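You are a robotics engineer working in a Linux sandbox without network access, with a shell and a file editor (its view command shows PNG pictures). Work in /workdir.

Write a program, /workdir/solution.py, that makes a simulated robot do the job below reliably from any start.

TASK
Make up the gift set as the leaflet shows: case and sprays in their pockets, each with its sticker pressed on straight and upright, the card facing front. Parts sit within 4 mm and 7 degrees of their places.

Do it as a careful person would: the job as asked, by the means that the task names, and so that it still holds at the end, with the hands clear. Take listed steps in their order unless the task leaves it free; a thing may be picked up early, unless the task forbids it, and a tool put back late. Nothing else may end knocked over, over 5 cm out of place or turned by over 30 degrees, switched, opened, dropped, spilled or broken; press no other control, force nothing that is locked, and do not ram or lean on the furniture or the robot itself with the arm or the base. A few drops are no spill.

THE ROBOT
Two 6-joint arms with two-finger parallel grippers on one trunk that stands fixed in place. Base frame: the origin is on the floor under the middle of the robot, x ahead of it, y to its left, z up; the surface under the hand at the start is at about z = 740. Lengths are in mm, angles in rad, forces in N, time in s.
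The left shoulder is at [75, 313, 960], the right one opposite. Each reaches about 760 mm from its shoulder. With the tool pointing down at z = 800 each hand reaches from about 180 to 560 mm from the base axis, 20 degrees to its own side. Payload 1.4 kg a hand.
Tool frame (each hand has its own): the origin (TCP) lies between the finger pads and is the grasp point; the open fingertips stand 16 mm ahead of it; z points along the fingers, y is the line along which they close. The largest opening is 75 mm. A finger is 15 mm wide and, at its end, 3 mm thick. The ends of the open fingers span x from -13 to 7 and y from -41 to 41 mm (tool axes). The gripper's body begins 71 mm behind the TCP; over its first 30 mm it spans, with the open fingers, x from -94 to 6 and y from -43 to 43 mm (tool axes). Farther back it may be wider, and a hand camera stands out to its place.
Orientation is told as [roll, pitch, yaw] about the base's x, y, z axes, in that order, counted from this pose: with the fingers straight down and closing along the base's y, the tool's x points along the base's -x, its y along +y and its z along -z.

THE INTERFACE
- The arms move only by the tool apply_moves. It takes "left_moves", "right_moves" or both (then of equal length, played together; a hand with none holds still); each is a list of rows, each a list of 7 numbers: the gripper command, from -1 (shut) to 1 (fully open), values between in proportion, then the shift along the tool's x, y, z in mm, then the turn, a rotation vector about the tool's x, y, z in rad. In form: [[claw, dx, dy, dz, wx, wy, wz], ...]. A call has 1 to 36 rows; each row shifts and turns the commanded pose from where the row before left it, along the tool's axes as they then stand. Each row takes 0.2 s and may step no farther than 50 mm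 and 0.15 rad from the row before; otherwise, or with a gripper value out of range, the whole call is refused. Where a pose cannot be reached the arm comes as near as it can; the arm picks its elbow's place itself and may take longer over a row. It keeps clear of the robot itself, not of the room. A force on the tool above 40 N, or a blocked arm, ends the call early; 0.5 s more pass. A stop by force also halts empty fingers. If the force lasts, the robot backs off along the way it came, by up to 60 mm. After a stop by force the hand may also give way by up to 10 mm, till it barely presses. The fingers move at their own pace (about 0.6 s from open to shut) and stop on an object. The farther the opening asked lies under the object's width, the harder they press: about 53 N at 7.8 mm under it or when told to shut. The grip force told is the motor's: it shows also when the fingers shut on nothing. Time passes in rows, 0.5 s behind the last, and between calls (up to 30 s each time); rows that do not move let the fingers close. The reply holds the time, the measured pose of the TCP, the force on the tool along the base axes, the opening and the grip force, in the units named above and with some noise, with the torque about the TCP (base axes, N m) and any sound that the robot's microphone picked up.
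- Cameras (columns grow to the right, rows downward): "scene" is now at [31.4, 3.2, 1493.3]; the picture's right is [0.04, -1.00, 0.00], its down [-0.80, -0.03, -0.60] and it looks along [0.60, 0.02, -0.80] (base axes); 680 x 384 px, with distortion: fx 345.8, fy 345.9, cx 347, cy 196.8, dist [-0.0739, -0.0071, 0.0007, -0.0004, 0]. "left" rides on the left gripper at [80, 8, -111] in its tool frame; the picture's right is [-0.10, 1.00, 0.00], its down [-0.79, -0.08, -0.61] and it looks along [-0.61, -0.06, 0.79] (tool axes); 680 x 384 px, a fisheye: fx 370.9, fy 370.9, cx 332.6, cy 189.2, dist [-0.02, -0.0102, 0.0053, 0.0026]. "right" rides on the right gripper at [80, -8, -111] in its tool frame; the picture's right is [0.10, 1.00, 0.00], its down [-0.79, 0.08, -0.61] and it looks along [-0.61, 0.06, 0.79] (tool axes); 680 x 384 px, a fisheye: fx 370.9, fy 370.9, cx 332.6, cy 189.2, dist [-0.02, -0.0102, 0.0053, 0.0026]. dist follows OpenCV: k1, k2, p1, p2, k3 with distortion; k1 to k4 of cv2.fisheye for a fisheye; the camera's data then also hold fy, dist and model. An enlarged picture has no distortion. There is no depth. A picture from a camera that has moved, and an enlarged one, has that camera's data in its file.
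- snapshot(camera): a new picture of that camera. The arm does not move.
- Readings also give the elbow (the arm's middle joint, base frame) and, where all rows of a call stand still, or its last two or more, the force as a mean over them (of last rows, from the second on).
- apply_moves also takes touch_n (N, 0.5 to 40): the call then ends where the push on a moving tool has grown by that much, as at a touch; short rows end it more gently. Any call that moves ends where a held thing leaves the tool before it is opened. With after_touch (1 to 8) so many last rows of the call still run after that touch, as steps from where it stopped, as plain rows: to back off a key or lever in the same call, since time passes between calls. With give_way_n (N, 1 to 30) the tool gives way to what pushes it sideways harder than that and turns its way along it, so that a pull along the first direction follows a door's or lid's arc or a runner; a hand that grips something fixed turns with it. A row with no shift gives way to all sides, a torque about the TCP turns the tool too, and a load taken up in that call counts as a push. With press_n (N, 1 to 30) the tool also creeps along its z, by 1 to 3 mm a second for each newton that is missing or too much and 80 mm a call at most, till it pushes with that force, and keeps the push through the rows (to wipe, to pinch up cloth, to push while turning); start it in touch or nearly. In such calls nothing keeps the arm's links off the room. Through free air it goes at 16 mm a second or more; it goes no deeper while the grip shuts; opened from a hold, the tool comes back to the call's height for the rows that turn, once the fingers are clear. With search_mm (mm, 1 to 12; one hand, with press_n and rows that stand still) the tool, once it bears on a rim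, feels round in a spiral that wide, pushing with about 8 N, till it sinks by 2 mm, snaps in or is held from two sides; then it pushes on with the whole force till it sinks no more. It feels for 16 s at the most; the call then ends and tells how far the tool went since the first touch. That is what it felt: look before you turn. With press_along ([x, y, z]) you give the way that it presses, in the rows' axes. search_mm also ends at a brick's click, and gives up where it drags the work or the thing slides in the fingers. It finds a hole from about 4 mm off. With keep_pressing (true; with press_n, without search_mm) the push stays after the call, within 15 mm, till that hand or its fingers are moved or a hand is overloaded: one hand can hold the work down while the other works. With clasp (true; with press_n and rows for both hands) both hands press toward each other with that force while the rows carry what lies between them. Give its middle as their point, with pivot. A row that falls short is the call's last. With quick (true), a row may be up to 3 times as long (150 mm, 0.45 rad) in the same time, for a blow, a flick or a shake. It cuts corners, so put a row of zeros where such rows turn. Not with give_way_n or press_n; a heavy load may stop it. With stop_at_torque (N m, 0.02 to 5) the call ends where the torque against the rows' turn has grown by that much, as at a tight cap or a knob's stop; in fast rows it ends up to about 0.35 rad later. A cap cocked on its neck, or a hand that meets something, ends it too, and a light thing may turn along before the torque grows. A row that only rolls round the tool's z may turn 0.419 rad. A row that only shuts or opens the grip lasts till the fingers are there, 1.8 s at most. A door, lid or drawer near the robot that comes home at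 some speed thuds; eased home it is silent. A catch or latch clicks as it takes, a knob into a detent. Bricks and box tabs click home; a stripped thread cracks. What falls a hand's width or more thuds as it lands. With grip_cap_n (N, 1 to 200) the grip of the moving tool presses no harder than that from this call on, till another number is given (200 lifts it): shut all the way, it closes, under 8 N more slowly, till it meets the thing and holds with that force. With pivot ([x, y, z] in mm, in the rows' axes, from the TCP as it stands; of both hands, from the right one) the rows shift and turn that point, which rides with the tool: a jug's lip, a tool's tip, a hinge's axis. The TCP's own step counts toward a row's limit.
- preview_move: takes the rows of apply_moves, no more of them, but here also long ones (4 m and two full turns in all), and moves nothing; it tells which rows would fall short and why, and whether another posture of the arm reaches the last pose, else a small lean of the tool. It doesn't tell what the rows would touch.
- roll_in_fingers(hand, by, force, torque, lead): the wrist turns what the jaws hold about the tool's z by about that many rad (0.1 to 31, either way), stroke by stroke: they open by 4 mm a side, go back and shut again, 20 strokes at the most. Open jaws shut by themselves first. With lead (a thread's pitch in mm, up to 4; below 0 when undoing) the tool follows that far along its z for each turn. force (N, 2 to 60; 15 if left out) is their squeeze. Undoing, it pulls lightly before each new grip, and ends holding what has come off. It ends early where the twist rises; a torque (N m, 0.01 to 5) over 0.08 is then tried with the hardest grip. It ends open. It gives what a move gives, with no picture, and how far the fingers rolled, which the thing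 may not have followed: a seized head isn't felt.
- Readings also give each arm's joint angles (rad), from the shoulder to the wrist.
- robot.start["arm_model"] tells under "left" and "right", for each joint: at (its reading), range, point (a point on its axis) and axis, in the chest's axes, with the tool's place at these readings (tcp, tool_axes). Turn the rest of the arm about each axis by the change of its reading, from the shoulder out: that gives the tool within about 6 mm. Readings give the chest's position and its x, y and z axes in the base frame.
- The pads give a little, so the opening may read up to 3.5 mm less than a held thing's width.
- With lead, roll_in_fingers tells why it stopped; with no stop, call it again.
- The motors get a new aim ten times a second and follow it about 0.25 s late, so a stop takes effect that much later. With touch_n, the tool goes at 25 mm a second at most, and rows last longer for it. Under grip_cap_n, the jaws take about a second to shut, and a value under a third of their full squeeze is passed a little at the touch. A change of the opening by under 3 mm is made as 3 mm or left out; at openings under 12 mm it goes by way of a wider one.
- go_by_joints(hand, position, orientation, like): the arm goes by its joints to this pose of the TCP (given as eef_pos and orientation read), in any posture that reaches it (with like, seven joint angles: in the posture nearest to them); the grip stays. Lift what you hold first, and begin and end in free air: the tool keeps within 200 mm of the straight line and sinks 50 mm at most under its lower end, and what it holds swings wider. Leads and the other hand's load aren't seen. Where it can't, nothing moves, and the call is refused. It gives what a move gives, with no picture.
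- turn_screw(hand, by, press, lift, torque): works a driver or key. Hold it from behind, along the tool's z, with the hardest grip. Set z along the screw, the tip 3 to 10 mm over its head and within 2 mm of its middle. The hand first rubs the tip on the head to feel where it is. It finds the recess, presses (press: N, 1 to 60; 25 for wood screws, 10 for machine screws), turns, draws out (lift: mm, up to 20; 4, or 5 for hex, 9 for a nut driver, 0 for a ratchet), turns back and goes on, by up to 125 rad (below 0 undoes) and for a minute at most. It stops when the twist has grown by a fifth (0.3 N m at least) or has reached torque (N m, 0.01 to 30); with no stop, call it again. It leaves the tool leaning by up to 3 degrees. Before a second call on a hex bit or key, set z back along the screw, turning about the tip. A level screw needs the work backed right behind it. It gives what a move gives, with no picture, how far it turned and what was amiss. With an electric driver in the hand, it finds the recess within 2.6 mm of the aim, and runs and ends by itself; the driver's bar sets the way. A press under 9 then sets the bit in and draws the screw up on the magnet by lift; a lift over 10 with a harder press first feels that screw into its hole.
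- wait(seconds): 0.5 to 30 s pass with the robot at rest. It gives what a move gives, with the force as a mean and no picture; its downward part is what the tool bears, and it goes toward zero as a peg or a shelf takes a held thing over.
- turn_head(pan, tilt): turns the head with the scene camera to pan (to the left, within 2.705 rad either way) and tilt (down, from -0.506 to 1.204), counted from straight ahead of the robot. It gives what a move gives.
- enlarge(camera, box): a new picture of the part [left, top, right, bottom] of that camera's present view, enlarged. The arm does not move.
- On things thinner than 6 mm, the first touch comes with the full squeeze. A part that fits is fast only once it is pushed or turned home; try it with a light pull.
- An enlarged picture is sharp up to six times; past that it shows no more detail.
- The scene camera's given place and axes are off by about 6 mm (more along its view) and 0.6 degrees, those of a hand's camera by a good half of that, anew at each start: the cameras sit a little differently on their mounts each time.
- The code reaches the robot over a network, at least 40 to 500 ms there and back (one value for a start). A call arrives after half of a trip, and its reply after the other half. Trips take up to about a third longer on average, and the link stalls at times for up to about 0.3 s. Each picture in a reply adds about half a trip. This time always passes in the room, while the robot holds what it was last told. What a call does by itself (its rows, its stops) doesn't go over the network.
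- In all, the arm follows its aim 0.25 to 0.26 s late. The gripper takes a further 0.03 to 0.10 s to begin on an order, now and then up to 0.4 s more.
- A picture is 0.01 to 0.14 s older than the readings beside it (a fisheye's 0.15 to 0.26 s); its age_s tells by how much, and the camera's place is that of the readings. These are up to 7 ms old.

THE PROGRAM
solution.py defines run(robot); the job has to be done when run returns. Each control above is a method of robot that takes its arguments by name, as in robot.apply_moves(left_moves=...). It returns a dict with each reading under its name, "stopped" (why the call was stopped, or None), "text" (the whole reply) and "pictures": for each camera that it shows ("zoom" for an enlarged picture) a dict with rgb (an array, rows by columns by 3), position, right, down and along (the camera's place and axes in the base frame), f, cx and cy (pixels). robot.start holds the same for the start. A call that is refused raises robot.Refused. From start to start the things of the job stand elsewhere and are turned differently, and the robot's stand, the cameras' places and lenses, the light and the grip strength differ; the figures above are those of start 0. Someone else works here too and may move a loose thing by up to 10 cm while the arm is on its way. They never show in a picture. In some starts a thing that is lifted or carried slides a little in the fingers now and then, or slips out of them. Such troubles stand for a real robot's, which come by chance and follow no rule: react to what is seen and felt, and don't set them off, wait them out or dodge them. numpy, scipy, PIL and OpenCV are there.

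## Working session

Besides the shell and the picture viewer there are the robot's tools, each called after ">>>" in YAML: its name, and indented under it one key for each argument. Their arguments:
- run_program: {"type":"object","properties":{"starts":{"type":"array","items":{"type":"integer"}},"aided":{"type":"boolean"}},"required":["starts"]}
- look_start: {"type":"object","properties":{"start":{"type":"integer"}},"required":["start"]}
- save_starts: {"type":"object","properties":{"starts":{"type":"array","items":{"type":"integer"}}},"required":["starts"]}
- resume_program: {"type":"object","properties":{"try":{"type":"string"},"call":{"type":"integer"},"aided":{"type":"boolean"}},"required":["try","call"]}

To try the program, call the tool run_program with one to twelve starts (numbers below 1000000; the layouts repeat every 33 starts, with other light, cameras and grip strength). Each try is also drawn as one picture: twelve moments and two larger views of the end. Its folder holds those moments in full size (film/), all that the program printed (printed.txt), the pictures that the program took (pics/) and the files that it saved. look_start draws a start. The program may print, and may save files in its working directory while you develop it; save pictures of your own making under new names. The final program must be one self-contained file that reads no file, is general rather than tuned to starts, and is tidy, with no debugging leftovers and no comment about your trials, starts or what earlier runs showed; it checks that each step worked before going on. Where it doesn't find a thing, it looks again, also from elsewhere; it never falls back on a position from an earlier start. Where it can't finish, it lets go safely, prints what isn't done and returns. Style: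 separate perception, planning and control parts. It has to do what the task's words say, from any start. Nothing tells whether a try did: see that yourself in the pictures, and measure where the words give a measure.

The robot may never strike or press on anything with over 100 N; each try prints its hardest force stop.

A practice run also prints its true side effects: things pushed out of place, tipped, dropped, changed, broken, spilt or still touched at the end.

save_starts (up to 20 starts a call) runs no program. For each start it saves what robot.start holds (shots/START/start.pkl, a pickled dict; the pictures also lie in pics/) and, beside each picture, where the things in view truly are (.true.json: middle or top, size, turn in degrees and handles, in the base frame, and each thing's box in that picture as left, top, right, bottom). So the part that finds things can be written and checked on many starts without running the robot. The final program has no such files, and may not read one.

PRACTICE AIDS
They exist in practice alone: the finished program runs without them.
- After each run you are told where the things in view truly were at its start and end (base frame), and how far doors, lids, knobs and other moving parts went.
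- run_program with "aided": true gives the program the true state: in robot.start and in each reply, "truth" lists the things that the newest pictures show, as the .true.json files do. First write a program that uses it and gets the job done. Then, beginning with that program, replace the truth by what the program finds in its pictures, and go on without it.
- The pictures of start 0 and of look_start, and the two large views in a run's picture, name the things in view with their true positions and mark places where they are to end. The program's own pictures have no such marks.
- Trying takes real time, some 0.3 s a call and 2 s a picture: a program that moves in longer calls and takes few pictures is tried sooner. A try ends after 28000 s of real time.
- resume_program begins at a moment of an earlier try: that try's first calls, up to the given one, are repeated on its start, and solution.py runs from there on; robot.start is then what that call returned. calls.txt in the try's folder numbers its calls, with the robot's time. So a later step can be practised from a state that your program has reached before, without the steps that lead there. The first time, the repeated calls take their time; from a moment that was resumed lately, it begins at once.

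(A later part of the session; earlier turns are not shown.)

```bash
cd /workdir && cat src/30_fit.py src/35_things.py
```

```text
# ---------------------------------------------------------------------------
# Perception: pictures, and fitting a known outline to them
# ---------------------------------------------------------------------------

class View:
    """An enlarged (undistorted) picture with the pose of its camera."""

    def __init__(self, picture, pose, gains=None):
        self.rgb = cv2.GaussianBlur(np.asarray(picture["rgb"], np.float32), (0, 0), 0.7)
        if gains is not None:
            self.rgb *= np.float32(gains)
        self.f = float(picture["f"])
        self.centre = np.array([picture["cx"], picture["cy"]], float)
        self.pose = pose
        self.hidden = []

    @property
    def eye(self):
        return self.pose[:3, 3]

    def project(self, points):
        local = (np.asarray(points, float) - self.eye) @ self.pose[:3, :3]
        return local[..., :2] / np.maximum(local[..., 2:], 1.0) * self.f + self.centre

    def grain(self, points):
        """The pixels that a step of the search for edges takes: one, or more where things are near."""
        return max(1.0, 0.28 * self.f / norm(points.mean(0) - self.eye))

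    def on_level(self, pixels, z):
        """Where the rays through these pixels meet the height z."""
        flat = (np.asarray(pixels, float) - self.centre) / self.f
        rays = np.concatenate([flat, np.ones_like(flat[..., :1])], -1) @ self.pose[:3, :3].T
        return self.eye + rays * (z - self.eye[2]) / rays[..., 2:]

    def colours(self, pixels):
        pixels = np.asarray(pixels, np.float32)
        grid = pixels if pixels.ndim == 3 else pixels[None]
        found = cv2.remap(self.rgb, grid, None, cv2.INTER_LINEAR, borderMode=cv2.BORDER_REPLICATE)
        return found.reshape(pixels.shape[:-1] + (3,))

    def shows(self, pixels, margin=2):
        """Which pixels lie in the picture and outside all that is known to be in the way."""
        size = np.array(self.rgb.shape[1::-1])
        seen = np.all((pixels >= margin) & (pixels < size - margin), -1)
        for outline in self.hidden:
            seen &= ~within(outline, pixels, 2.0)
        return seen

    def hide(self, points):
        """Marks the convex body with these corners as being in the way."""
        pixels = self.project(points)
        self.hidden.append(pixels[hull_order(pixels)])


def hull_order(pixels):
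    return cv2.convexHull(pixels.astype(np.float32), returnPoints=False).ravel()


def outward_normals(polygon):
    along = np.roll(polygon, -1, 0) - polygon
    return np.column_stack([along[:, 1], -along[:, 0]]) / (norm(along, axis=1)[:, None] + 1e-9)


def within(polygon, pixels, margin=0.0):
    normals = outward_normals(polygon)
    return np.all(pixels @ normals.T - np.sum(polygon * normals, 1) < margin, -1)


Piece = namedtuple("Piece", "corners test solid", defaults=(False,))
Piece.__doc__ = """A convex part of a thing, with a test of the colours on both sides of its outline.
A solid piece hides the outlines of the other pieces."""

Fit = namedtuple("Fit", "pose support seen covariance")
Fit.__doc__ = """A fitted pose, the share of the seen outline that lies on edges, and the share seen."""


def outline_samples(view, pieces, pose, spacing):
    """Points on each piece's outline as seen from the view, with their normals in the picture."""
    shapes = []
    for piece in pieces:
        corners = transform(pose, piece.corners)
        pixels = view.project(corners)
        order = hull_order(pixels)
        shapes.append((corners[order], pixels[order]))
    samples = []
    for index, (corners, polygon) in enumerate(shapes):
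        sides = np.roll(corners, -1, 0) - corners
        lengths = norm(sides, axis=1) + 1e-9
        ends = np.cumsum(lengths)
        places = np.arange(spacing / 2, ends[-1], spacing)
        side = np.searchsorted(ends, places)
        points = corners[side] + sides[side] * (1 - (ends[side] - places) / lengths[side])[:, None]
        pixels = view.project(points)
        free = np.ones(len(points), bool)
        for other, piece in enumerate(pieces):
            if piece.solid and other != index:
                free &= ~within(shapes[other][1], pixels, 1.0)
        samples.append((points[free], outward_normals(polygon)[side][free]))
    return samples


def edge_candidates(view, pixels, normals, reach, test, count=4):
    """For each pixel the best edges along its normal: their offsets and strengths."""
    steps = np.arange(-reach - 2, reach + 3, dtype=float)
    lines = pixels[:, None] + steps[None, :, None] * normals[:, None]
    colours = view.colours(lines)
    slope = norm(colours[:, 2:] - colours[:, :-2], axis=2)
    before, here, after = slope[:, :-2], slope[:, 1:-1], slope[:, 2:]
    contrast = here / (colours[:, 2:-2].sum(2) + 60.0)
    strength = contrast ** 2 / (contrast ** 2 + 0.02 ** 2) * test(colours[:, :-4], colours[:, 4:])
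    strength *= (here >= before) & (here > after) & view.shows(lines[:, 2:-2])
    offsets = steps[2:-2] + 0.5 * (before - after) / np.minimum(before - 2 * here + after, -1e-6)
    best = np.argsort(-strength, axis=1)[:, :count]
    return np.take_along_axis(offsets, best, 1).clip(-2 * reach, 2 * reach), np.take_along_axis(strength, best, 1)


def pixel_jacobian(view, points, normals, origin):
    """How far each point moves along its normal, in pixels, for a twist about the origin."""
    axes = view.pose[:3, :3]
    local = (points - view.eye) @ axes
    depth = np.maximum(local[:, 2:], 1.0)
    pull = np.column_stack([normals, -np.sum(normals * local[:, :2] / depth, 1)]) * view.f / depth @ axes.T
    return np.hstack([pull, np.cross(points - origin, pull)])


def match_edges(jacobian, offsets, strengths, state, starts, widths):
    """Slides an outline onto edge candidates from several starts, and keeps the best result.

    `state` is the present deviation from the expected pose in standard deviations;
    the starts and the result are steps from there."""
    steps = starts.copy()
    weight = min(1.0, 60.0 / len(offsets))
    for width in widths:
        misses = offsets[None] - (steps @ jacobian.T)[:, :, None]
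        likeness = strengths[None] * np.exp(-0.5 * (misses / width) ** 2)
        shares = likeness / (likeness.sum(2, keepdims=True) + 0.15)
        scale = weight / (0.6 * width) ** 2
        information = np.einsum("hn,ni,nj->hij", shares.sum(2) * scale, jacobian, jacobian, optimize=True)
        information += np.eye(len(state))
        pull = ((shares * offsets[None]).sum(2) * scale) @ jacobian - state
        steps = np.linalg.solve(information, pull[..., None])[..., 0]
    misses = offsets[None] - (steps @ jacobian.T)[:, :, None]
    hits = (strengths[None] * np.exp(-0.5 * (misses / widths[-1]) ** 2)).max(2)
    best = np.argmax(2.0 * weight * hits.sum(1) - 0.5 * ((steps + state) ** 2).sum(1))
    return steps[best], hits[best], information[best]


def fit_outline(views, pieces, pose, freedom, spacing=2.0, floor=-np.inf):
    """Fits a thing's pose to pictures. The rows of `freedom` are the twists, one
    standard deviation each, by which it may differ from the expected pose.
    What lies below the height `floor` is taken as hidden."""
    freedom = np.asarray(freedom, float)
    expected, state = pose, np.zeros(len(freedom))
    random = np.random.default_rng(0)
    for stage, (limit, tries) in enumerate([(150, 48), (14, 12), (5, 1), (4, 1)]):
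        found, total = [], 0
        for view in views:
            for piece, (points, normals) in zip(pieces, outline_samples(view, pieces, pose, spacing)):
                seen = view.shows(view.project(points)) & (points[:, 2] > floor)
                total += len(points)
                if seen.any():
                    points, normals = points[seen], normals[seen]
                    normals = normals * view.grain(points)
                    moves = pixel_jacobian(view, points, normals, pose[:3, 3]) @ freedom.T
                    found.append((view, piece, points, normals, moves / view.grain(points) ** 2))
        if sum(len(entry[2]) for entry in found) < 12:
            return Fit(expected, 0.0, 0.0, freedom.T @ freedom)
        jacobian = np.vstack([entry[4] for entry in found])
        spread = np.percentile(norm(jacobian, axis=1), 80)
        reach = int(np.clip(3 * spread, 4, limit))
        candidates = [edge_candidates(view, view.project(points), normals, reach, piece.test, 6 if reach > 20 else 3)
                      for view, piece, points, normals, _ in found]
        offsets, strengths = (np.vstack(part) for part in zip(*candidates))
        starts = random.normal(size=(tries, len(state))) * min(1.2, reach / (2.5 * spread))
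        starts[0] = 0
        widths = np.geomspace(max(reach / 5, 1.2), 1.0 if stage else max(1.2, reach / 30), 8)
        step, hits, information = match_edges(jacobian, offsets, strengths, state, starts, widths)
        state = state + step
        pose = displaced(expected, state @ freedom)
    covariance = freedom.T @ np.linalg.solve(information, freedom)
    return Fit(pose, float(np.mean(hits > 0.25)), len(hits) / total, covariance)


# ---------------------------------------------------------------------------
# Perception: how the things look (colours are balanced on the box's white top)
# ---------------------------------------------------------------------------

def redness(colours):
    return np.log((colours[..., 0] + 10) / (colours[..., 1] + 10))


def blueness(colours):
    return np.log((colours[..., 2] + 10) / (colours[..., 1] + 10))


def coolness(colours):
    return blueness(colours) - redness(colours)


def brightness(colours):
    return np.log(colours.mean(-1) + 10)


def yellow(colours):
    return ramp(-blueness(colours), 0.4, 0.6) * ramp(redness(colours), 0.4, 0.33) * ramp(redness(colours), -0.05, 0.05)


def pink(colours):
    return ramp(redness(colours), 0.06, 0.36) * ramp(blueness(colours), -0.08, 0.0)


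def blue(colours):
    return ramp(coolness(colours), 0.2, 0.5) * ramp(redness(colours), -0.06, -0.12)


def green(colours):
    return ramp(-redness(colours), 0.15, 0.35) * ramp(-blueness(colours), 0.0, 0.1)


def orange(colours):
    return ramp(redness(colours), 0.25, 0.37) * ramp(-blueness(colours), 0.3, 0.5)


def navy(colours):
    return ramp(blueness(colours), 0.11, 0.2) * ramp(redness(colours), -0.1, -0.05) * ramp(redness(colours), 0.2, 0.1)


def edge_of(colour, step=0.3):
    """A test for edges with more of a colour inside than outside."""
    return lambda inside, outside: ramp(colour(inside) - colour(outside), step / 4, step)


def box_rim(inside, outside):
    return (ramp(inside[..., 2] / (outside[..., 2] + 5), 1.25, 1.6) * ramp(coolness(inside), -0.5, -0.35)
            * (0.55 + 0.45 * ramp(coolness(inside) - coolness(outside), 0.05, 0.2)))


def box_slot(inside, outside):
    return 0.5 * ramp(outside[..., 2] / (inside[..., 2] + 5), 1.0, 1.15) * ramp(coolness(inside), -0.45, -0.3)


def clear_plastic(inside, outside):
    lighter = ramp(brightness(inside) - brightness(outside), 0.02, 0.15)
    cooler = ramp(coolness(inside) - coolness(outside), 0.005, 0.045) * ramp(coolness(inside), 0.0, 0.03)
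    return np.maximum(lighter, 0.8 * cooler)


def tinted_plastic(colour):
    return lambda inside, outside: np.maximum(edge_of(colour, 0.12)(inside, outside), 0.7 * clear_plastic(inside, outside))


def slab(length, width, radius, layers):
    """Corners of a rounded body; each layer is a height and how far it is drawn in."""
    return np.vstack([at_height(rounded_rectangle(length - 2 * inset, width - 2 * inset, radius - inset), z)
                      for z, inset in layers])


def along_x(points):
    return points[:, [2, 0, 1]]


def rod(diameter, begin, end):
    return along_x(slab(diameter, diameter, diameter / 2, [(begin, 0), (end, 0)]))


def spray_pieces(colour):
    body = np.vstack([slab(33.8, 33.8, 8.6, [(-50.2, 1.3), (-49.8, 0.4), (-49, 0), (8.1, 0)]), slab(22.8, 22.8, 11.4, [(15.9, 0)])])
    cap = slab(21, 21, 10.5, [(28.8, 0), (49.7, 0), (51, 1.3)])
    return [Piece(along_x(body), clear_plastic, True), Piece(rod(24.1, 15, 28.8), edge_of(colour), True),
            Piece(along_x(cap), tinted_plastic(colour), True)]


def darker_than_white(inside, outside):
    return ramp(brightness(outside) - brightness(inside), 0.1, 0.4) * ramp(blueness(inside), -0.05, 0.05)


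BOX_PIECES = [Piece(at_height(rounded_rectangle(154, 232), 0), box_rim),
              Piece(at_height(rounded_rectangle(4, 163) + [62.5, 0], -1), box_slot)]
CASE_PIECES = [Piece(slab(112.2, 56, 8.2, [(-11.7, 2.2), (-9.5, 0), (10.4, 0), (11.7, 1.2)]), edge_of(yellow))]
CARD_PIECES = [Piece(cuboid((-0.5, -CARD_WIDTH / 2, 0), (0.5, CARD_WIDTH / 2, CARD_HEIGHT)), edge_of(yellow))]


def sticker_pieces(length, width, test):
    """The printed field inside a sticker's white border."""
    return [Piece(at_height(rounded_rectangle(length - 2.4, width - 2.4, 3), 0), test)]


Part = namedtuple("Part", "name colour pieces size balance pocket depth extras")
Part.__doc__ = """A part with its size, the x of its centre of weight, the y and depth of its pocket
and the corners of what sticks out of it. Its frame has the origin in its middle and x along it."""

Sticker = namedtuple("Sticker", "name colour pieces size part middle")
Sticker.__doc__ = """A sticker, the part it goes on and the x of its middle there."""

KEY_RING = [((14, -33, -3), (38, -10, 3))]
CASE = Part("yellow case", yellow, CASE_PIECES, (112.0, 56.0, 22.0), 0.0, 0.0, 9.0, [])
BLUE_SPRAY = Part("blue spray", blue, spray_pieces(blue), (102.0, 34.0, 34.0), -15.0, -82.0, 12.0, KEY_RING)
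PINK_SPRAY = Part("pink spray", pink, spray_pieces(pink), (102.0, 34.0, 34.0), -15.0, 82.0, 12.0, KEY_RING)
PARTS = [CASE, BLUE_SPRAY, PINK_SPRAY]
STICKERS = [Sticker("green sticker", green, sticker_pieces(46, 24, edge_of(green)), (46.0, 24.0), PINK_SPRAY, -21.0),
            Sticker("navy sticker", navy, sticker_pieces(72, 42, darker_than_white), (72.0, 42.0), CASE, 0.0),
            Sticker("orange sticker", orange, sticker_pieces(46, 24, edge_of(orange)), (46.0, 24.0), BLUE_SPRAY, -21.0)]


def part_blocks(part):
    """The room that a part takes, as pairs of opposite corners."""
    half = np.array(part.size) / 2
    return [(-half, half), *part.extras]
```

```bash
cd /workdir && cat src/40_cameras.py src/45_scene.py
```

```text
# ---------------------------------------------------------------------------
# Perception: the cameras
# ---------------------------------------------------------------------------

def picture_pose(picture):
    axes = np.column_stack([picture["right"], picture["down"], picture["along"]])
    return make_pose(picture["position"], Rotation.from_matrix(axes).as_matrix())


class Lens:
    """Tells which part of a camera's picture to enlarge."""

    def __init__(self, picture):
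        self.size = np.array(np.shape(picture["rgb"])[1::-1])
        self.focal = np.array([picture["f"], picture.get("fy", picture["f"])])
        self.centre = np.array([picture["cx"], picture["cy"]])
        self.bend = picture.get("dist", [0, 0])[:2]
        self.fisheye = picture.get("model") == "fisheye"

    def pixels(self, slopes):
        slope = norm(slopes, axis=-1, keepdims=True) + 1e-9
        radius = np.arctan(slope) if self.fisheye else np.minimum(slope, 1.4)
        radius = radius * (1 + self.bend[0] * radius ** 2 + self.bend[1] * radius ** 4)
        return slopes / slope * radius * self.focal + self.centre

    def window(self, camera, points, margin):
        """A box whose enlargement shows the points with a margin (mm) around them."""
        local = transform(inverse(camera), points)
        depth = np.maximum(local[:, 2:], 30.0)
        low = np.clip(((local[:, :2] - margin) / depth).min(0), -1.15, 1.0)
        high = np.clip(((local[:, :2] + margin) / depth).max(0), low + 0.12, 1.15)
        if self.fisheye:
            middle, half = (low + high) / 2, (high - low).max() / 2
            middle[1] = np.clip(middle[1], -0.45, 0.45)
            half = np.array([half, min(half, 0.52 - abs(middle[1]))])
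            low, high = middle - half, middle + half
        low, high = self.pixels(np.array([low, high]))
        low = np.clip(low, 0, self.size - 20)
        return [int(value) for value in (*low, *np.clip(high, low + 12, self.size))]


def darker_inside(inside, outside):
    return ramp(outside.sum(-1) / (inside.sum(-1) + 10), 1.15, 1.5)


class Camera:
    """What all cameras share: a colour balance, taken from the white top of the box."""

    WHITE_SPOTS = np.array([[x, y, 0] for x in range(-64, 56, 4) for y in (-107, -47, 47, 107)], float)
    gains = None

    def balance(self, view, box):
        pixels = view.project(transform(box, self.WHITE_SPOTS))
        if self.gains is None and view.shows(pixels).sum() > 20:
            white = np.median(view.colours(pixels[view.shows(pixels)]), 0)
            self.gains = white.mean() / white


class HandCamera(Camera):
    """The camera on a hand. Its pictures are placed by the hand's calibrated pose."""

    def __init__(self, robot, arm):
        self.robot, self.arm = robot, arm
        picture = robot.start["pictures"][arm.side]
        self.lens = Lens(picture)
        self.given_mount = self.mount = inverse(arm.read_pose) @ picture_pose(picture)

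    @property
    def pose(self):
        return self.arm.pose @ self.mount

    def look(self, points, margin=15.0):
        """A picture of these points, taken with the arm at rest."""
        for _ in range(3):
            before = self.arm.read_pose[:3, 3]
            box = self.lens.window(self.pose, points, margin)
            picture = self.robot.enlarge(camera=self.arm.side, box=box)["pictures"]["zoom"]
            self.arm.note_pose(picture_pose(picture) @ inverse(self.given_mount))
            if norm(self.arm.read_pose[:3, 3] - before) < 1.0:
                break
        view = View(picture, self.pose, self.gains)
        for body in gripper_bodies(self.arm.gap):
            view.hide(transform(self.arm.pose, body))
        return view

    def find_mount(self):
        """Finds how the camera sits on the hand, from the outline of the open fingers."""
        fingers = [finger_sections(self.arm.gap, side) for side in (-1, 1)]
        view = self.look(transform(self.arm.pose, np.vstack([finger[0] for finger in fingers])), 35.0)
        view.pose, view.hidden = self.mount, []
        view.hide(cuboid((-90, -90, -35), (12, 90, -35)))
        pieces = [Piece(np.vstack(part), darker_inside, True) for finger in fingers for part in (finger[:3], finger[2:4])]
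        freedom = [np.concatenate([axis * 4.0, [0, 0, 0]]) for axis in (X, Y, Z)]
        freedom += [turn_about(axis * 0.004, view.eye, np.zeros(3)) for axis in (X, Y, Z)]
        fit = fit_outline([view], pieces, np.eye(4), freedom, 1.0)
        if fit.support > 0.5:
            self.mount = inverse(fit.pose) @ self.mount
        return fit.support > 0.5

    def fit_landmark(self, view, pieces, pose, least_support=0.6):
        """Corrects the arm's calibration by a thing whose pose is known. Returns whether it could."""
        arm, origin = self.arm, pose[:3, 3]
        fit = fit_outline([view], pieces, pose, np.linalg.cholesky(arm.calibration.doubt(arm.joints, origin)).T * 1.3)
        if fit.support < least_support or fit.seen < 0.2:
            return False
        arm.calibration.correct(arm.joints, origin, -difference(fit.pose, pose), fit.covariance)
        view.pose = self.pose
        return True


class HeadCamera(Camera):
    """The camera on the head."""

    def __init__(self, robot):
        self.robot = robot
        self.lens = Lens(robot.start["pictures"]["scene"])
        self.pose = picture_pose(robot.start["pictures"]["scene"])

    def turn(self, pan, tilt):
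        self.robot.turn_head(pan=pan, tilt=tilt)
        self.robot.wait(seconds=0.5)
        self.pose = picture_pose(self.robot.snapshot(camera="scene")["pictures"]["scene"])

    def look(self, points, margin=15.0):
        reply = self.robot.enlarge(camera="scene", box=self.lens.window(self.pose, points, margin))
        return View(reply["pictures"]["zoom"], self.pose, self.gains)


# ---------------------------------------------------------------------------
# Perception: finding the things
# ---------------------------------------------------------------------------

WORK_LOW, WORK_HIGH = np.array([240.0, -560.0]), np.array([710.0, 620.0])
WORK_AREA = cuboid((330, -480, MAT_Z), (690, 520, MAT_Z))
MAP_STEP = 2.0


def freedom_of(shift, turn, axes=np.eye(3)):
    """Standard deviations along three axes (mm) and about them (degrees), as twists."""
    return np.diag([*shift, *rad(turn)]) @ np.kron(np.eye(2), axes.T)


def best_match(view, feature, z, inner, outer, yaws):
    """Seen from above at height z: where a feature stands out most in a rectangle against
    a frame around it. Returns that pose and by how much it stands out."""
    grid = np.stack(np.meshgrid(*map(np.arange, WORK_LOW, WORK_HIGH, [MAP_STEP] * 2), [z], indexing="ij"), -1)[:, :, 0]
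    pixels = view.project(grid)
    seen = view.shows(pixels)
    values = feature(view.colours(pixels))
    values = np.where(seen, values, np.median(values[seen]) if seen.any() else 0).astype(np.float32)
    span = np.arange(-int(norm(outer) / 2 / MAP_STEP), int(norm(outer) / 2 / MAP_STEP) + 1) * MAP_STEP
    offsets = np.stack(np.meshgrid(span, span, indexing="ij"), -1)
    best = (np.eye(4), -np.inf)
    for yaw in rad(yaws):
        local = 2 * np.abs(offsets @ rotation(Z * yaw)[:2, :2])
        inside = np.all(local <= inner, -1)
        frame = np.all(local <= outer, -1) & np.any(local > (np.array(inner) + outer) / 2, -1)
        scores = cv2.filter2D(values, -1, (inside / inside.sum() - frame / frame.sum()).astype(np.float32))
        place = np.unravel_index(np.argmax(scores), scores.shape)
        if scores[place] > best[1]:
            best = (flat_pose(grid[place], yaw), float(scores[place]))
    return best


def trusted(fit, least_support=0.55):
    return fit.support >= least_support and fit.seen >= 0.25


class Scene:
    """Where the things are, as last seen."""

    def __init__(self, head):
        self.head = head
        self.box = None
        self.card = None
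        self.places = {}

    def pocket(self, part):
        """The pose of a part that sits in its pocket."""
        return self.box @ make_pose([POCKET_X, part.pocket, part.size[2] / 2 - part.depth])

    def is_seated(self, part):
        if part.name not in self.places:
            return False
        twist = difference(self.places[part.name], self.pocket(part))
        return bool(np.all(np.abs(twist) < [3.0, 2.5, 3.0, rad(7), rad(3), rad(3)]))

    def covers(self, middle, size, point, margin=0.0):
        """Whether a rectangle, given in the box's frame, lies under a point."""
        return bool(np.all(np.abs(transform(inverse(self.box), point)[:2] - middle) < np.array(size) / 2 + margin))

    def ground(self, point):
        """The height of what lies under a point."""
        if self.covers((0, 0), BOX_SIZE, point):
            return BOX_Z
        return MAT_Z if self.covers(MAT_MIDDLE, MAT_SIZE, point) else TABLE_Z

    def box_outline(self):
        return transform(self.box, BOX_PIECES[0].corners)

    def outline(self, part, pose=None):
        return transform(self.places[part.name] if pose is None else pose, cuboid(*part_blocks(part)[0]))

    def find_box(self):
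        """Finds the box with the head's camera, and sets that camera right by it."""
        wide = self.head.look(WORK_AREA, 0)
        guess, contrast = best_match(wide, lambda colours: np.log(colours[..., 2] + 10), BOX_Z,
                                     (150, 228), (210, 290), np.arange(-40, 41, 5))
        view = self.head.look(transform(guess, BOX_PIECES[0].corners), 25)
        fit = fit_outline([view], BOX_PIECES, guess, freedom_of((8, 8, 8), (0.7, 0.7, 3)))
        if contrast < 0.25 or not trusted(fit, 0.7):
            return False
        self.box = flat_pose([*fit.pose[:2, 3], BOX_Z], yaw_of(fit.pose))
        view.pose = self.head.pose = self.box @ inverse(fit.pose) @ self.head.pose
        self.head.balance(view, self.box)
        return True

    def align_head(self):
        """Sets the head's camera right by the box, which is taken to be where it was."""
        view = self.head.look(self.box_outline(), 25)
        for part in PARTS:
            if part.name in self.places:
                view.hide(self.outline(part))
        fit = fit_outline([view], BOX_PIECES, self.box, freedom_of((2, 2, 0.3), (0.05, 0.05, 0.7)))
        if trusted(fit, 0.7):
            self.head.pose = self.box @ inverse(fit.pose) @ self.head.pose
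        return trusted(fit, 0.7)

    def sight_box(self, camera, view, *in_the_way):
        """Sets a hand's calibration right by the box in one of its pictures."""
        hidden = list(view.hidden)
        for body in [*in_the_way, *(self.outline(part) for part in PARTS if part.name in self.places)]:
            view.hide(body)
        found = camera.fit_landmark(view, BOX_PIECES, self.box)
        if found:
            camera.balance(view, self.box)
        view.hidden = hidden
        return found

    def over_box(self, pose):
        return self.covers((0, 0), BOX_SIZE, pose[:3, 3], 25)

    def hide_nearer(self, view, point):
        """Marks the parts that lie between the camera and a point as being in the way."""
        for part in PARTS:
            if part.name in self.places:
                if norm(self.places[part.name][:2, 3] - view.eye[:2]) < norm(point[:2] - view.eye[:2]) - 25:
                    view.hide(self.outline(part))

    def fit_part(self, part, views, pose, shift=5.0, turn=5.0):
        """Fits a lying part. On the box it may lie at any height and askew."""
        if self.over_box(pose):
            return fit_outline(views, part.pieces, pose, freedom_of((shift, shift, 4), (2, 4, turn)), floor=BOX_Z + 1)
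        return fit_outline(views, part.pieces, pose, freedom_of((shift, shift, 2), (1, 1.5, turn)))

    def confirm_seated(self, part):
        """Looks with the head's camera whether a part sits in its pocket, and where exactly."""
        view = self.head.look(self.outline(part, self.pocket(part)), 20)
        fit = fit_outline([view], part.pieces, self.pocket(part), freedom_of((2, 1.5, 0.3), (0.5, 0.3, 1.5)), floor=BOX_Z + 1)
        return self.accept(part, fit) and self.is_seated(part)

    def guess_part(self, part, view):
        """Poses to try for a part, from its colour in a picture."""
        lift, z = part.size[2] / 2, MAT_Z
        for _ in range(2):
            if part is CASE:
                pose, contrast = best_match(view, yellow, z + lift, (108, 52), (140, 84), np.arange(-90, 90, 10))
            else:
                pose, contrast = best_match(view, part.colour, z + lift, (16, 16), (56, 56), [0])
            z = self.ground(pose[:3, 3])
        if contrast < 0.3:
            return []
        if part is CASE:
            return [pose]
        return [flat_pose(pose[:3, 3], yaw) @ make_pose([-23, 0, 0]) for yaw in rad(np.arange(0, 360, 24))]

    def search_part(self, part, camera, area=WORK_AREA):
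        """Searches an area for a part. Returns whether it was found."""
        self.places.pop(part.name, None)
        wide = camera.look(area, 0)
        guesses = self.guess_part(part, wide)
        if not guesses:
            return False
        view = camera.look(np.vstack([self.outline(part, guess) for guess in guesses]), 15)
        fit = max((self.fit_part(part, [view], guess, 5.0, 10.0) for guess in guesses), key=lambda fit: fit.support)
        return self.accept(part, self.fit_part(part, [view], self.levelled(part, fit.pose), 3.0, 3.0))

    def levelled(self, part, pose):
        """The pose of a part that lies flat at this place, unless it is on the box."""
        if self.over_box(pose):
            return pose
        middle = transform(pose, [part.balance, 0, 0])
        return flat_pose([*pose[:2, 3], self.ground(middle) + part.size[2] / 2], yaw_of(pose))

    def accept(self, part, fit):
        if trusted(fit):
            self.places[part.name] = fit.pose
        return trusted(fit)

    def search_sticker(self, sticker, camera, area=WORK_AREA):
        """Searches an area for a sticker on the peel block. Returns whether it was found."""
        inner = np.array(sticker.size) - 4
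        guess, contrast = best_match(camera.look(area, 0), sticker.colour, LINER_Z, inner, inner + 24, [-15, 0, 15])
        if contrast < 0.2:
            return False
        view = camera.look(transform(guess, sticker.pieces[0].corners), 25)
        return self.accept(sticker, fit_outline([view], sticker.pieces, guess, freedom_of((4, 4, 0.3), (0.2, 0.2, 8)), 1.0))

    def sticker_place(self, sticker):
        """The pose of a sticker that is on its part."""
        part = self.places[sticker.part.name]
        return flat_pose(part[:3, 3], yaw_of(part)) @ make_pose([sticker.middle, 0, sticker.part.size[2] / 2])

    def fit_laid_sticker(self, sticker, views):
        """By how much a sticker on its part is off its place, or None if it is not seen there."""
        place = self.sticker_place(sticker)
        for spread in (1.0, 3.0):
            fit = fit_outline(views, sticker.pieces, place, freedom_of((3 * spread, 3 * spread, 0.5), (0.5, 1, 4 * spread)), 1.0)
            if trusted(fit, 0.5):
                return difference(fit.pose, place) * [1, 1, 0, 0, 0, 1]
        return None

    def fit_standing_card(self, view, pose, freedom):
        view.hide(transform(flat_pose(pose[:3, 3], yaw_of(pose)), cuboid((-14, -95, -4), (14, 95, 20))))
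        return fit_outline([view], CARD_PIECES, pose, freedom)

    def search_card(self, camera, area=WORK_AREA):
        """Searches an area for the card in its stand. Returns whether it was found."""
        wide = camera.look(area + [0, 0, 50], 0)
        for part in PARTS:
            if part.name in self.places:
                wide.hide(self.outline(part))
        guess, contrast = best_match(wide, yellow, BAR_FLOOR_Z + CARD_HEIGHT - 6, (8, 150), (36, 190), np.arange(-20, 21, 4))
        if contrast < 0.2:
            return False
        guess[2, 3] = BAR_FLOOR_Z
        view = camera.look(transform(guess, CARD_PIECES[0].corners), 20)
        fit = self.fit_standing_card(view, guess, freedom_of((6, 6, 0.3), (0.2, 3, 2)))
        if trusted(fit):
            self.card = fit.pose
        return trusted(fit)
```

```bash
cd /workdir && cat src/60_plan.py dev.py exp.py explib.py lg.sh ed.py showf.py
```

```text
# ---------------------------------------------------------------------------
# Planning: keeping clear of things
# ---------------------------------------------------------------------------

def hand_pose(position, yaw=0.0, pitch=0.0):
    """The tool pointing down, then pitched forward and turned (degrees)."""
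    return make_pose(position, rotation(Z * rad(yaw)) @ rotation(-Y * rad(pitch)) @ TOOL_DOWN)


def rest_pose(arm):
    return hand_pose([250, 430 * arm.sign, 900])


def watching_pose(scene):
    """A pose from which the right hand's camera sees the box from the side."""
    return scene.box @ hand_pose([-45, -215, 130], 85, 45)


def fill(bodies):
    """Points all over some convex bodies."""
    points = []
    for corners in bodies:
        for first, second in combinations(corners, 2):
            points.append(np.linspace(first, second, 2 + int(norm(second - first) / 7)))
    points = np.vstack(bodies + points)
    return points[np.unique((points / [6, 3, 6]).round(), axis=0, return_index=True)[1]]


@lru_cache(maxsize=None)
def hand_points(gap):
    return fill(hand_bodies(gap))


def part_points(part):
    return fill([cuboid(*corners) for corners in part_blocks(part)])


class Obstacles:
    """The things of a scene as blocks, but for one that is being handled."""

    def __init__(self, scene, but=None):
        self.blocks = []
        self.add(np.eye(4), (0, -900, 0), (1000, 900, TABLE_Z))
        self.add(np.eye(4), (WORK_HIGH[0], -900, 0), (1000, 900, 1100))
        middle, half = np.array(MAT_MIDDLE), np.array(MAT_SIZE) / 2
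        self.add(scene.box, (*(middle - half), -50), (*(middle + half), MAT_Z - BOX_Z))
        half = np.array(BOX_SIZE) / 2
        self.add(scene.box, (*-half, -50), (*half, 0))
        for corner in half * [[1, 1], [1, -1], [-1, 1], [-1, -1]]:
            self.add(scene.box, (*(corner - 20), -50), (*(corner + 20), -7))
        for part in PARTS:
            if part is not but and part.name in scene.places:
                for low, high in part_blocks(part):
                    self.add(scene.places[part.name], low, high)
        for sticker in STICKERS:
            if sticker is not but and sticker.name in scene.places:
                near = -sticker.size[0] / 2
                self.add(scene.places[sticker.name], (near, -40, -70), (near + 90, 40, 0))
        if scene.card is not None and but != "card":
            self.add(scene.card, (-6, -CARD_WIDTH / 2, 0), (6, CARD_WIDTH / 2, CARD_HEIGHT))
            self.add(scene.card, (-14, -92, 0), (14, 92, BAR_TOP_Z - BAR_FLOOR_Z))

    def with_hand(self, pose, gap):
        for body in hand_bodies(gap):
            self.add(pose, body.min(0), body.max(0))
        return self

    def add(self, pose, low, high):
        self.blocks.append((inverse(pose @ make_pose(np.add(low, high) / 2)), np.subtract(high, low) / 2))

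    def clearance(self, points, poses):
        """The least distance from the blocks that some points have at any of the poses."""
        least = np.inf
        for pose in poses:
            for frame, half in self.blocks:
                beyond = np.abs(transform(frame @ pose, points)) - half
                least = min(least, (norm(np.maximum(beyond, 0), axis=1) + np.minimum(beyond.max(1), 0)).min())
        return least


def strain(arm, poses):
    """A cost for being stretched or near a joint's stop at the worst of some poses."""
    worst = 0.0
    for pose in poses:
        joints = arm.calibration.reach(pose)
        if joints is None or arm.chain.leeway(joints) < 0.05:
            return np.inf
        worst = max(worst, 3 * ramp(joints[2], 1.0, 0.4) ** 2 + 2 * ramp(arm.chain.leeway(joints), 0.2, 0.05))
    return worst


def plan_route(arm, goal, obstacles, load=np.empty((0, 3))):
    """Poses through which the arm can swing to a goal, with its hand and load clear of things."""
    points = np.vstack([hand_points(5 * round(arm.gap / 5)), load])
    begin = arm.pose
    room = min(14.0, obstacles.clearance(points, [begin, goal]) - 2)
    routes = [[]]
    for rise in (20, 45, 80, 130):
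        for back in (0, -rise):
            above = [shifted(pose, [back, 0, rise]) for pose in (begin, goal)]
            routes += [above[:1], above[1:], above]
    routes += [[*route, rest_pose(arm)] for route in ([], [shifted(begin, [0, 0, 45])])]
    for route in routes:
        stops = [arm.joints] + [arm.calibration.reach(pose) for pose in route + [goal]]
        if all(joints is not None for joints in stops):
            way = (np.linspace(first, second, 2 + int(np.abs(second - first).max() / 0.05))
                   for first, second in zip(stops, stops[1:]))
            if all(obstacles.clearance(points, [arm.calibration.pose(joints)]) >= room for leg in way for joints in leg):
                return route + [goal]
    raise Trouble(f"the {arm.side} hand has no clear way")


# ---------------------------------------------------------------------------
# Planning: how to grip a part, and where to take it
# ---------------------------------------------------------------------------

Transfer = namedtuple("Transfer", "grasp opening goal")
Transfer.__doc__ = """The tool's pose in the part's frame, the fingers' opening, and the pose to put the part in."""

HOVER = make_pose([20, 0, -85])
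CLOSE_BY = make_pose([10, 0, -45])


def grasps(part):
    """Ways to grip a part by its sides with the fingertips above its pocket, each with a cost."""
    for flip in (0, np.pi):
        for pitch in (-20, -10, 0, 10, 15, 20, 25, 30, 35, 40, 45):
            axes = rotation(-Y * rad(pitch)) @ rotation(Z * flip) @ TOOL_DOWN
            lowest = (np.vstack(finger_sections(0, 1)) @ axes.T)[:, 2].min()
            height = part.depth + 3.5 - part.size[2] / 2 - lowest
            yield make_pose([part.balance - 10 * axes[0, 2], 0, height], axes), abs(pitch - 10) / 25


def grasp_cost(arm, obstacles, tool, opening):
    """What it costs to come to a tool pose with the fingers open, or to leave it."""
    way = [tool, tool @ CLOSE_BY, tool @ HOVER]
    room = obstacles.clearance(hand_points(opening), way)
    if room < 0.5:
        return np.inf
    return strain(arm, [tool, way[2], shifted(tool, [0, 0, 45])]) + 2 * ramp(room, 6, 0.5)


def resting_places(scene, part, obstacles):
    """Free places to put a part down on, nearest first, and least turned from its pocket first."""
    here = scene.places[part.name][:3, 3]
    spots = [here] + [transform(scene.box, [x, y, 0]) for x in (-10, -35, -180) for y in range(200, 341, 35)]
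    spots.sort(key=lambda spot: norm(spot[:2] - here[:2]) + 100 * (scene.ground(spot) != MAT_Z))
    points = part_points(part)
    for yaw in (0, 30, -30, 60, -60, 75, -75, 90, -90):
        for spot in spots:
            pose = flat_pose([*spot[:2], scene.ground(spot) + part.size[2] / 2], yaw_of(scene.box) + rad(yaw))
            grounds = {scene.ground(corner) for corner in transform(pose, cuboid(*part_blocks(part)[0]) * 0.8)}
            if len(grounds) == 1 and BOX_Z not in grounds and obstacles.clearance(points[points[:, 2] > 0], [pose]) > 6:
                yield pose


def plan_transfer(arm, scene, part):
    """The best way to take a part to its pocket, or else to a place from which it can be gripped for that."""
    obstacles = Obstacles(scene, part)
    narrow = part.size[1] + 12
    openings = {min(part.size[1] + 22, FULL_OPENING): 0.0, narrow: 0.7}
    pocket = scene.pocket(part)

    def pick_cost(pose, grasp):
        return min((grasp_cost(arm, obstacles, pose @ grasp, opening) + cost, opening) for opening, cost in openings.items())

    picks, fitting = [], []
    for grasp, cost in grasps(part):
        picking, opening = pick_cost(scene.places[part.name], grasp)
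        placing = grasp_cost(arm, obstacles, pocket @ grasp, narrow)
        if np.isfinite(placing):
            fitting.append(grasp)
        if np.isfinite(picking):
            picks.append((cost + picking + placing, cost + picking, Transfer(grasp, opening, pocket)))
    if any(np.isfinite(pick[0]) for pick in picks):
        return min(picks, key=lambda pick: pick[0])[2]
    picks = [pick[2] for pick in sorted(picks, key=lambda pick: pick[1])[:6]]
    for place in resting_places(scene, part, obstacles) if picks else []:
        if any(pick_cost(place, grasp)[0] < 2 for grasp in fitting[:3]):
            for pick in picks:
                if grasp_cost(arm, obstacles, place @ pick.grasp, narrow) < 2:
                    return pick._replace(goal=place)
    raise Trouble(f"the {part.name} lies where it cannot be gripped")
# ---- dev hooks (not part of the final program)
import pickle,os,time,sys
np.set_printoptions(precision=2,suppress=True,linewidth=200)
class Dev: n=0;calls=0;t=0;robot=None;tag=''
def log(*a):
    with open('log.txt','a') as f: print('[%d %.0fs]'%(Dev.calls,Dev.t),*a,file=f)
def fmt(T): return '%s rpy%s'%(T[:3,3].round(1),np.degrees(Rotation.from_matrix(T[:3,:3]).as_euler('xyz')).round(1))
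def tw(e): return '%s %sdeg'%(e[:3].round(1),np.degrees(e[3:]).round(1))
class Spy:
    def __init__(s,r): s._r=r;s.start=r.start;s.Refused=r.Refused;Dev.robot=s;s.truth={}
    def __getattr__(s,k):
        def f(**kw):
            Dev.calls+=1;r=getattr(s._r,k)(**kw);Dev.t=r.get('time_s',Dev.t);s.last=r
            for t in r.get('truth') or []: s.truth[t['name']]=t
            if r.get('stopped'): log('STOPPED',k,r['stopped'])
            extra=[l for l in r['text'].split('\n') if not l.startswith(('left_','right_','chest','head pan','time_s')) and 'joints allow' not in l and 'times; it has' not in l and l!='taken']
            if extra: log('TEXT',extra)
            return r
        return f
_vi=View.__init__
def _view_init(s,p,pose,gains=None):
    _vi(s,p,pose,gains);Dev.n+=1;s.n=Dev.n
    cv2.imwrite('v%03d.png'%Dev.n,np.asarray(p['rgb'])[...,::-1])
    
    pickle.dump(dict(f=p['f'],cx=p['cx'],cy=p['cy'],pose=pose,gains=gains,truth=dict(Dev.robot.truth)),open('v%03d.pkl'%Dev.n,'wb'))
View.__init__=_view_init
_fo=fit_outline
def fit_outline(views,pieces,pose,freedom,spacing=2.0,floor=-np.inf):
    F=_fo(views,pieces,pose,freedom,spacing,floor);Dev.k=getattr(Dev,'k',0)+1
    if sys._getframe(2).f_code.co_name=='<genexpr>': Dev.k-=1;return F
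    log(' fit',Dev.k,sys._getframe(1).f_code.co_name,'v',[v.n for v in views],'sup %.2f seen %.2f'%(F.support,F.seen),'d',tw(difference(F.pose,pose)),'->',fmt(F.pose))
    pickle.dump(dict(views=[(v.n,v.pose,v.hidden) for v in views],pieces=[(p.corners,getattr(p.test,'__name__',''),p.solid) for p in pieces],pose=pose,freedom=freedom,spacing=spacing,floor=floor,fit=tuple(F)),open('f%03d.pkl'%Dev.k,'wb'))
    return F
class _P(pickle.Pickler):
    def persistent_id(s,o): return 'robot' if isinstance(o,Spy) else ('G:'+o.__name__ if (isinstance(o,type) or callable(o)) and getattr(o,'__name__',None) in globals() and globals()[o.__name__] is o and getattr(o,'__module__','')==__name__ else None)
class _U(pickle.Unpickler):
    def persistent_load(s,i): return Dev.robot if i=='robot' else globals()[i[2:]]
def checkpoint(name,obj):
    _P(open('cp_%s.pkl'%name,'wb')).dump((Dev.calls,obj));log('CHECKPOINT',name,'call',Dev.calls)
def restore(run,name):
    Dev.calls,obj=_U(open('/workdir/runs/%s/cp_%s.pkl'%(run,name),'rb')).load();return obj
_move=Arm.move
def _move2(s,pose,speed=12.0,extra=0.0,by_way_of=()):
    p0=s.pose;r=_move(s,pose,speed,extra,by_way_of);by=sys._getframe(1).f_code.co_name
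    with open('moves.txt','a') as f: print(Dev.calls,s.side[0],by,'to',pose[:3,3].round(1),'len %.1f'%norm(pose[:3,3]-p0[:3,3]),'err',tw(difference(s.pose,pose)),'F',s.force,'gap',s.gap,file=f)
    return r
Arm.move=_move2

_ti=Trouble.__init__
def _t_init(s,*a): _ti(s,*a);sys._getframe(1).f_code.co_name!='do' and log('TROUBLE',*a)
Trouble.__init__=_t_init
def tpose(name):
    t=[v for k,v in Dev.robot.truth.items() if name in k]
    if not t: return np.eye(4),0
    t=t[0];return flat_pose(t['centre'],rad(t['yaw']+90))@make_pose([0,7.5*('spray' in t['name']),0]),t['tilt']
def vs(W,name,pose):
    """believed pose against truth, both in the box frame"""
    if not Dev.robot.truth: return ''
    B=tpose('gift box')[0] if any('gift box' in k for k in Dev.robot.truth) else make_pose([500,265+tpose('navy')[0][1,3],760])
    T,tilt=tpose(name);T=inverse(shifted(B,[0,0,12]))@T;P=inverse(W.scene.box)@pose
    return 'TRUE %s yaw %.0f tilt %s | believed %s'%(T[:3,3].round(1),np.degrees(yaw_of(T)),tilt,fmt(P))
def trace(cls,name,after=None):
    f=getattr(cls,name)
    def g(s,*a,**k):
        log('>',cls.__name__,name);r=f(s,*a,**k)
        if after: log('  ',name,after(s,r))
        return r
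    setattr(cls,name,g)
_key=lambda s:s.part.name.split()[0]+(' mask' if s.part is CASE else ' pocket')
trace(PartStep,'refit',lambda s,r:vs(s,_key(s),s.place))
trace(PartStep,'look_at_load',lambda s,r:vs(s,_key(s),s.arm.pose@s.held)+' held '+fmt(s.held))
trace(PartStep,'approach',lambda s,r:fmt(r.grasp)+' goal '+fmt(r.goal))
for n in('put','let_go','recover'): trace(PartStep,n)
def vsk(s,pose): return vs(s,s.sticker.name,pose)+' part '+vs(s,s.sticker.part.name.split()[0]+(' mask' if s.sticker.part is CASE else ' pocket'),s.scene.places[s.sticker.part.name]).split('|')[0]
trace(StickerStep,'look_at_load',lambda s,r:vsk(s,s.arm.pose@s.held)+' held '+fmt(s.held))
_fls=Scene.fit_laid_sticker
def _fls2(s,st,views):
    r=_fls(s,st,views);T,tilt=tpose(st.name);P=tpose(st.part.name.split()[0]+(' mask' if st.part is CASE else ' pocket'))[0]
    log('   LAID',st.name,'off',r is not None and tw(r),'TRUE off',(inverse(P)@T)[:3,3].round(1)-[st.middle,0,st.part.size[2]/2],'yaw %.0f tilt'%np.degrees(yaw_of(inverse(P)@T)),tilt);return r
Scene.fit_laid_sticker=_fls2
for n in('plan','peel','bring','line_up','release','press','check'): trace(StickerStep,n)
_play=Arm.play
def _play2(s,path,extra=0.0):
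    j0=s.joints;_play(s,path,extra);e=difference(s.read_pose,s.chain.pose(path[-1]))
    if norm(e[:3])>20 or norm(e[3:])>.06:
        log('SHORT',s.side,tw(e),'from',j0,'to',path[-1],'got',s.joints,'rows',len(path))
Arm.play=_play2
Arm.adrift=False
def run(robot):
    import re
    robot=Spy(robot);W=restore('027_start5','parts');R=W.right;W.rest(R);R.swing(pinch_pose([450,-200,900],rad(40)))
    for y in(-140,-90,-45,5,55,137):
        out=[]
        for th in(10,15,20,25,35):
            poses=[pinch_pose([480-10*k,y,797],rad(th)) for k in range(16)];c=R.command;rows=[]
            for p in poses:
                st=inverse(c)@p;c=p;rows.append([0,*st[:3,3].round(1).tolist(),*rotation_vector(st[:3,:3]).round(3).tolist()])
            t=robot._r.preview_move(right_moves=rows)['text'];m=re.search(r'rows? (\d+)',t)
            out.append('%d:%s'%(th,480-10*(int(m.group(1))-1) if m else '-'))
            if y==-45 and th==10: print(t[:600])
        print(y,*out)
def warmth(c): return np.log((c[...,0]+10)/(c[...,2]+10))
def rim(i,o): return ramp(i[...,2]/(o[...,2]+5),1.25,1.6)*ramp(warmth(i),.5,.35)*(.55+.45*ramp(warmth(o)-warmth(i),.05,.2))
def slot(i,o): return .5*ramp(o[...,2]/(i[...,2]+5),1.0,1.15)*ramp(warmth(i),.45,.3)
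BOX=[Piece(at_height(rounded_rectangle(154,232),0),rim),Piece(at_height(rounded_rectangle(4,163)+[62.5,0],-1),slot)]
B0=make_pose([500,5,772]);BP=transform(B0,BOX[0].corners)
def down(p,yaw=0,pitch=0): return make_pose(p,rotation(Z*rad(yaw))@rotation(-Y*rad(pitch))@TOOL_DOWN)
def pinch(p,th): return make_pose(p,axes_from([np.cos(rad(th)),0,-np.sin(rad(th))],-Z))
def cub(l,w,h): return np.array([[x*l/2,y*w/2,z*h/2] for x in(-1,1) for y in(-1,1) for z in(-1,1)])
def grasp_in(floor,pitch,along=0):
    A=down([0,0,0],0,pitch)[:3,:3];low=(np.vstack(finger_sections(0,1))@A.T)[:,2].min()
    return make_pose([along-(A@[0,0,10])[0],0,floor-low],A)
def tpose(robot,name):
    t=[v for k,v in robot.truth.items() if name in k][0]
    return flat_pose(t['centre'],rad(t['yaw']+90))@make_pose([0,7.5*('spray' in t['name']),0])
def lookbox(c,extra=(),held=None):
    v=c.look(BP,10)
    for e in extra: v.hide(e)
    if held is not None: v.hide(transform(c.arm.pose,held))
    return c.fit_landmark(v,BOX,B0)
def tipat(p,th): P=pinch(p,th);return shifted(P,-P[:3,2]*16)
def near(c,r=35): return c.look(transform(c.arm.pose,[[0,0,30]]),r)
def presser(p,yaw,pitch):
    P=down(p,yaw,pitch);return shifted(P,-P[:3,:3]@[5,0,16])
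def cardpose(p,lean,tilt,flip=1):
    z=np.array([0,-np.sin(rad(lean)),-np.cos(rad(lean))]);P=make_pose(p,rotation(-Y*rad(tilt))@axes_from(z,X*flip));return shifted(P,-P[:3,2]*16)
def tr(robot,n): t=[v for k,v in robot.truth.items() if n in k][0];return t['centre'],t['yaw'],t['tilt']
# lg.sh RUN pattern
grep -E "$2" runs/$1*/log.txt | sed 's/^runs\/[0-9]*_start//; s/\/log.txt//; s/  */ /g; s/\[ /[/g' | cut -c1-${3:-170}
def sub(f,*pairs):
    f='/workdir/'+f;s=open(f).read()
    for a,b in zip(pairs[::2],pairs[1::2]):
        assert s.count(a)==1,(f,a,s.count(a))
        s=s.replace(a,b)
    open(f,'w').write(s)
def between(f,a,b,new):
    f='/workdir/'+f;s=open(f).read();assert s.count(a)==1,(f,a,s.count(a));i=s.index(a);j=s.index(b,i+1) if b else len(s)
    open(f,'w').write(s[:i]+new+s[j:])
# showf.py RUN cols scale [fit numbers]: draws fits of a run into pics/a.png
import sys,glob,pickle,os
exec(open('/workdir/src/00_head.py').read())
for f in ('10_geometry','20_models','30_fit'): exec(open(f'/workdir/src/{f}.py').read())
from mont import mont
def loadview(run,n):
    d=pickle.load(open(f'{run}/v{n:03d}.pkl','rb'));d['rgb']=cv2.imread(f'{run}/v{n:03d}.png')[...,::-1]
    v=View(d,d['pose']);v.raw=np.ascontiguousarray(d['rgb'][...,::-1]);v.truth=d['truth'];v.n=n;return v
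def draw(v,pieces,pose,col=(0,0,255),im=None,sp=2.):
    im=v.raw.copy() if im is None else im
    for h in v.hidden: cv2.polylines(im,[h.clip(-5e3,5e3).astype(np.int32)],True,(0,200,0),1)
    for P,N in outline_samples(v,pieces,pose,sp):
        for u in v.project(P):
            if abs(u).max()<2000: cv2.circle(im,tuple(int(x) for x in u*8),8,col,-1,cv2.LINE_AA,3)
    return im
def rundir(r): return sorted(glob.glob(f'/workdir/runs/{r}*'))[0]
def sel(s,alls):
    if not s: return alls
    o=[]
    for p in s.split(','):
        if '-' in p: a,b=p.split('-');o+=[k for k in alls if int(a)<=k<=int(b)]
        else: o.append(int(p))
    return o
if __name__=='__main__':
    run=rundir(sys.argv[1]);ims=[];arg=sys.argv[4] if len(sys.argv)>4 else ''
    if arg.startswith('v'):
        for n in sel(arg[1:],sorted(int(f[-7:-4]) for f in glob.glob(run+'/v*.png'))):
            im=cv2.imread(f'{run}/v{n:03d}.png');cv2.putText(im,f'v{n}',(4,24),0,.8,(0,0,255),2);ims.append(im)
    else:
      for k in sel(arg,sorted(int(f[-7:-4]) for f in glob.glob(run+'/f*.pkl'))):
        d=pickle.load(open(f'{run}/f{k:03d}.pkl','rb'));P=[Piece(c,None,s) for c,_,s in d['pieces']]
        for n,pose,hid in d['views']:
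            v=loadview(run,n);v.pose=pose;v.hidden=hid
            im=draw(v,P,d['pose'],(255,120,0),sp=5.);im=draw(v,P,d['fit'][0],im=im,sp=2.5)
            cv2.putText(im,f'f{k} v{n} {d["fit"][1]:.2f}',(4,24),0,.8,(0,0,255),2);ims.append(im)
    mont(ims,'/workdir/pics/a.png',int(sys.argv[2]),float(sys.argv[3]))
```

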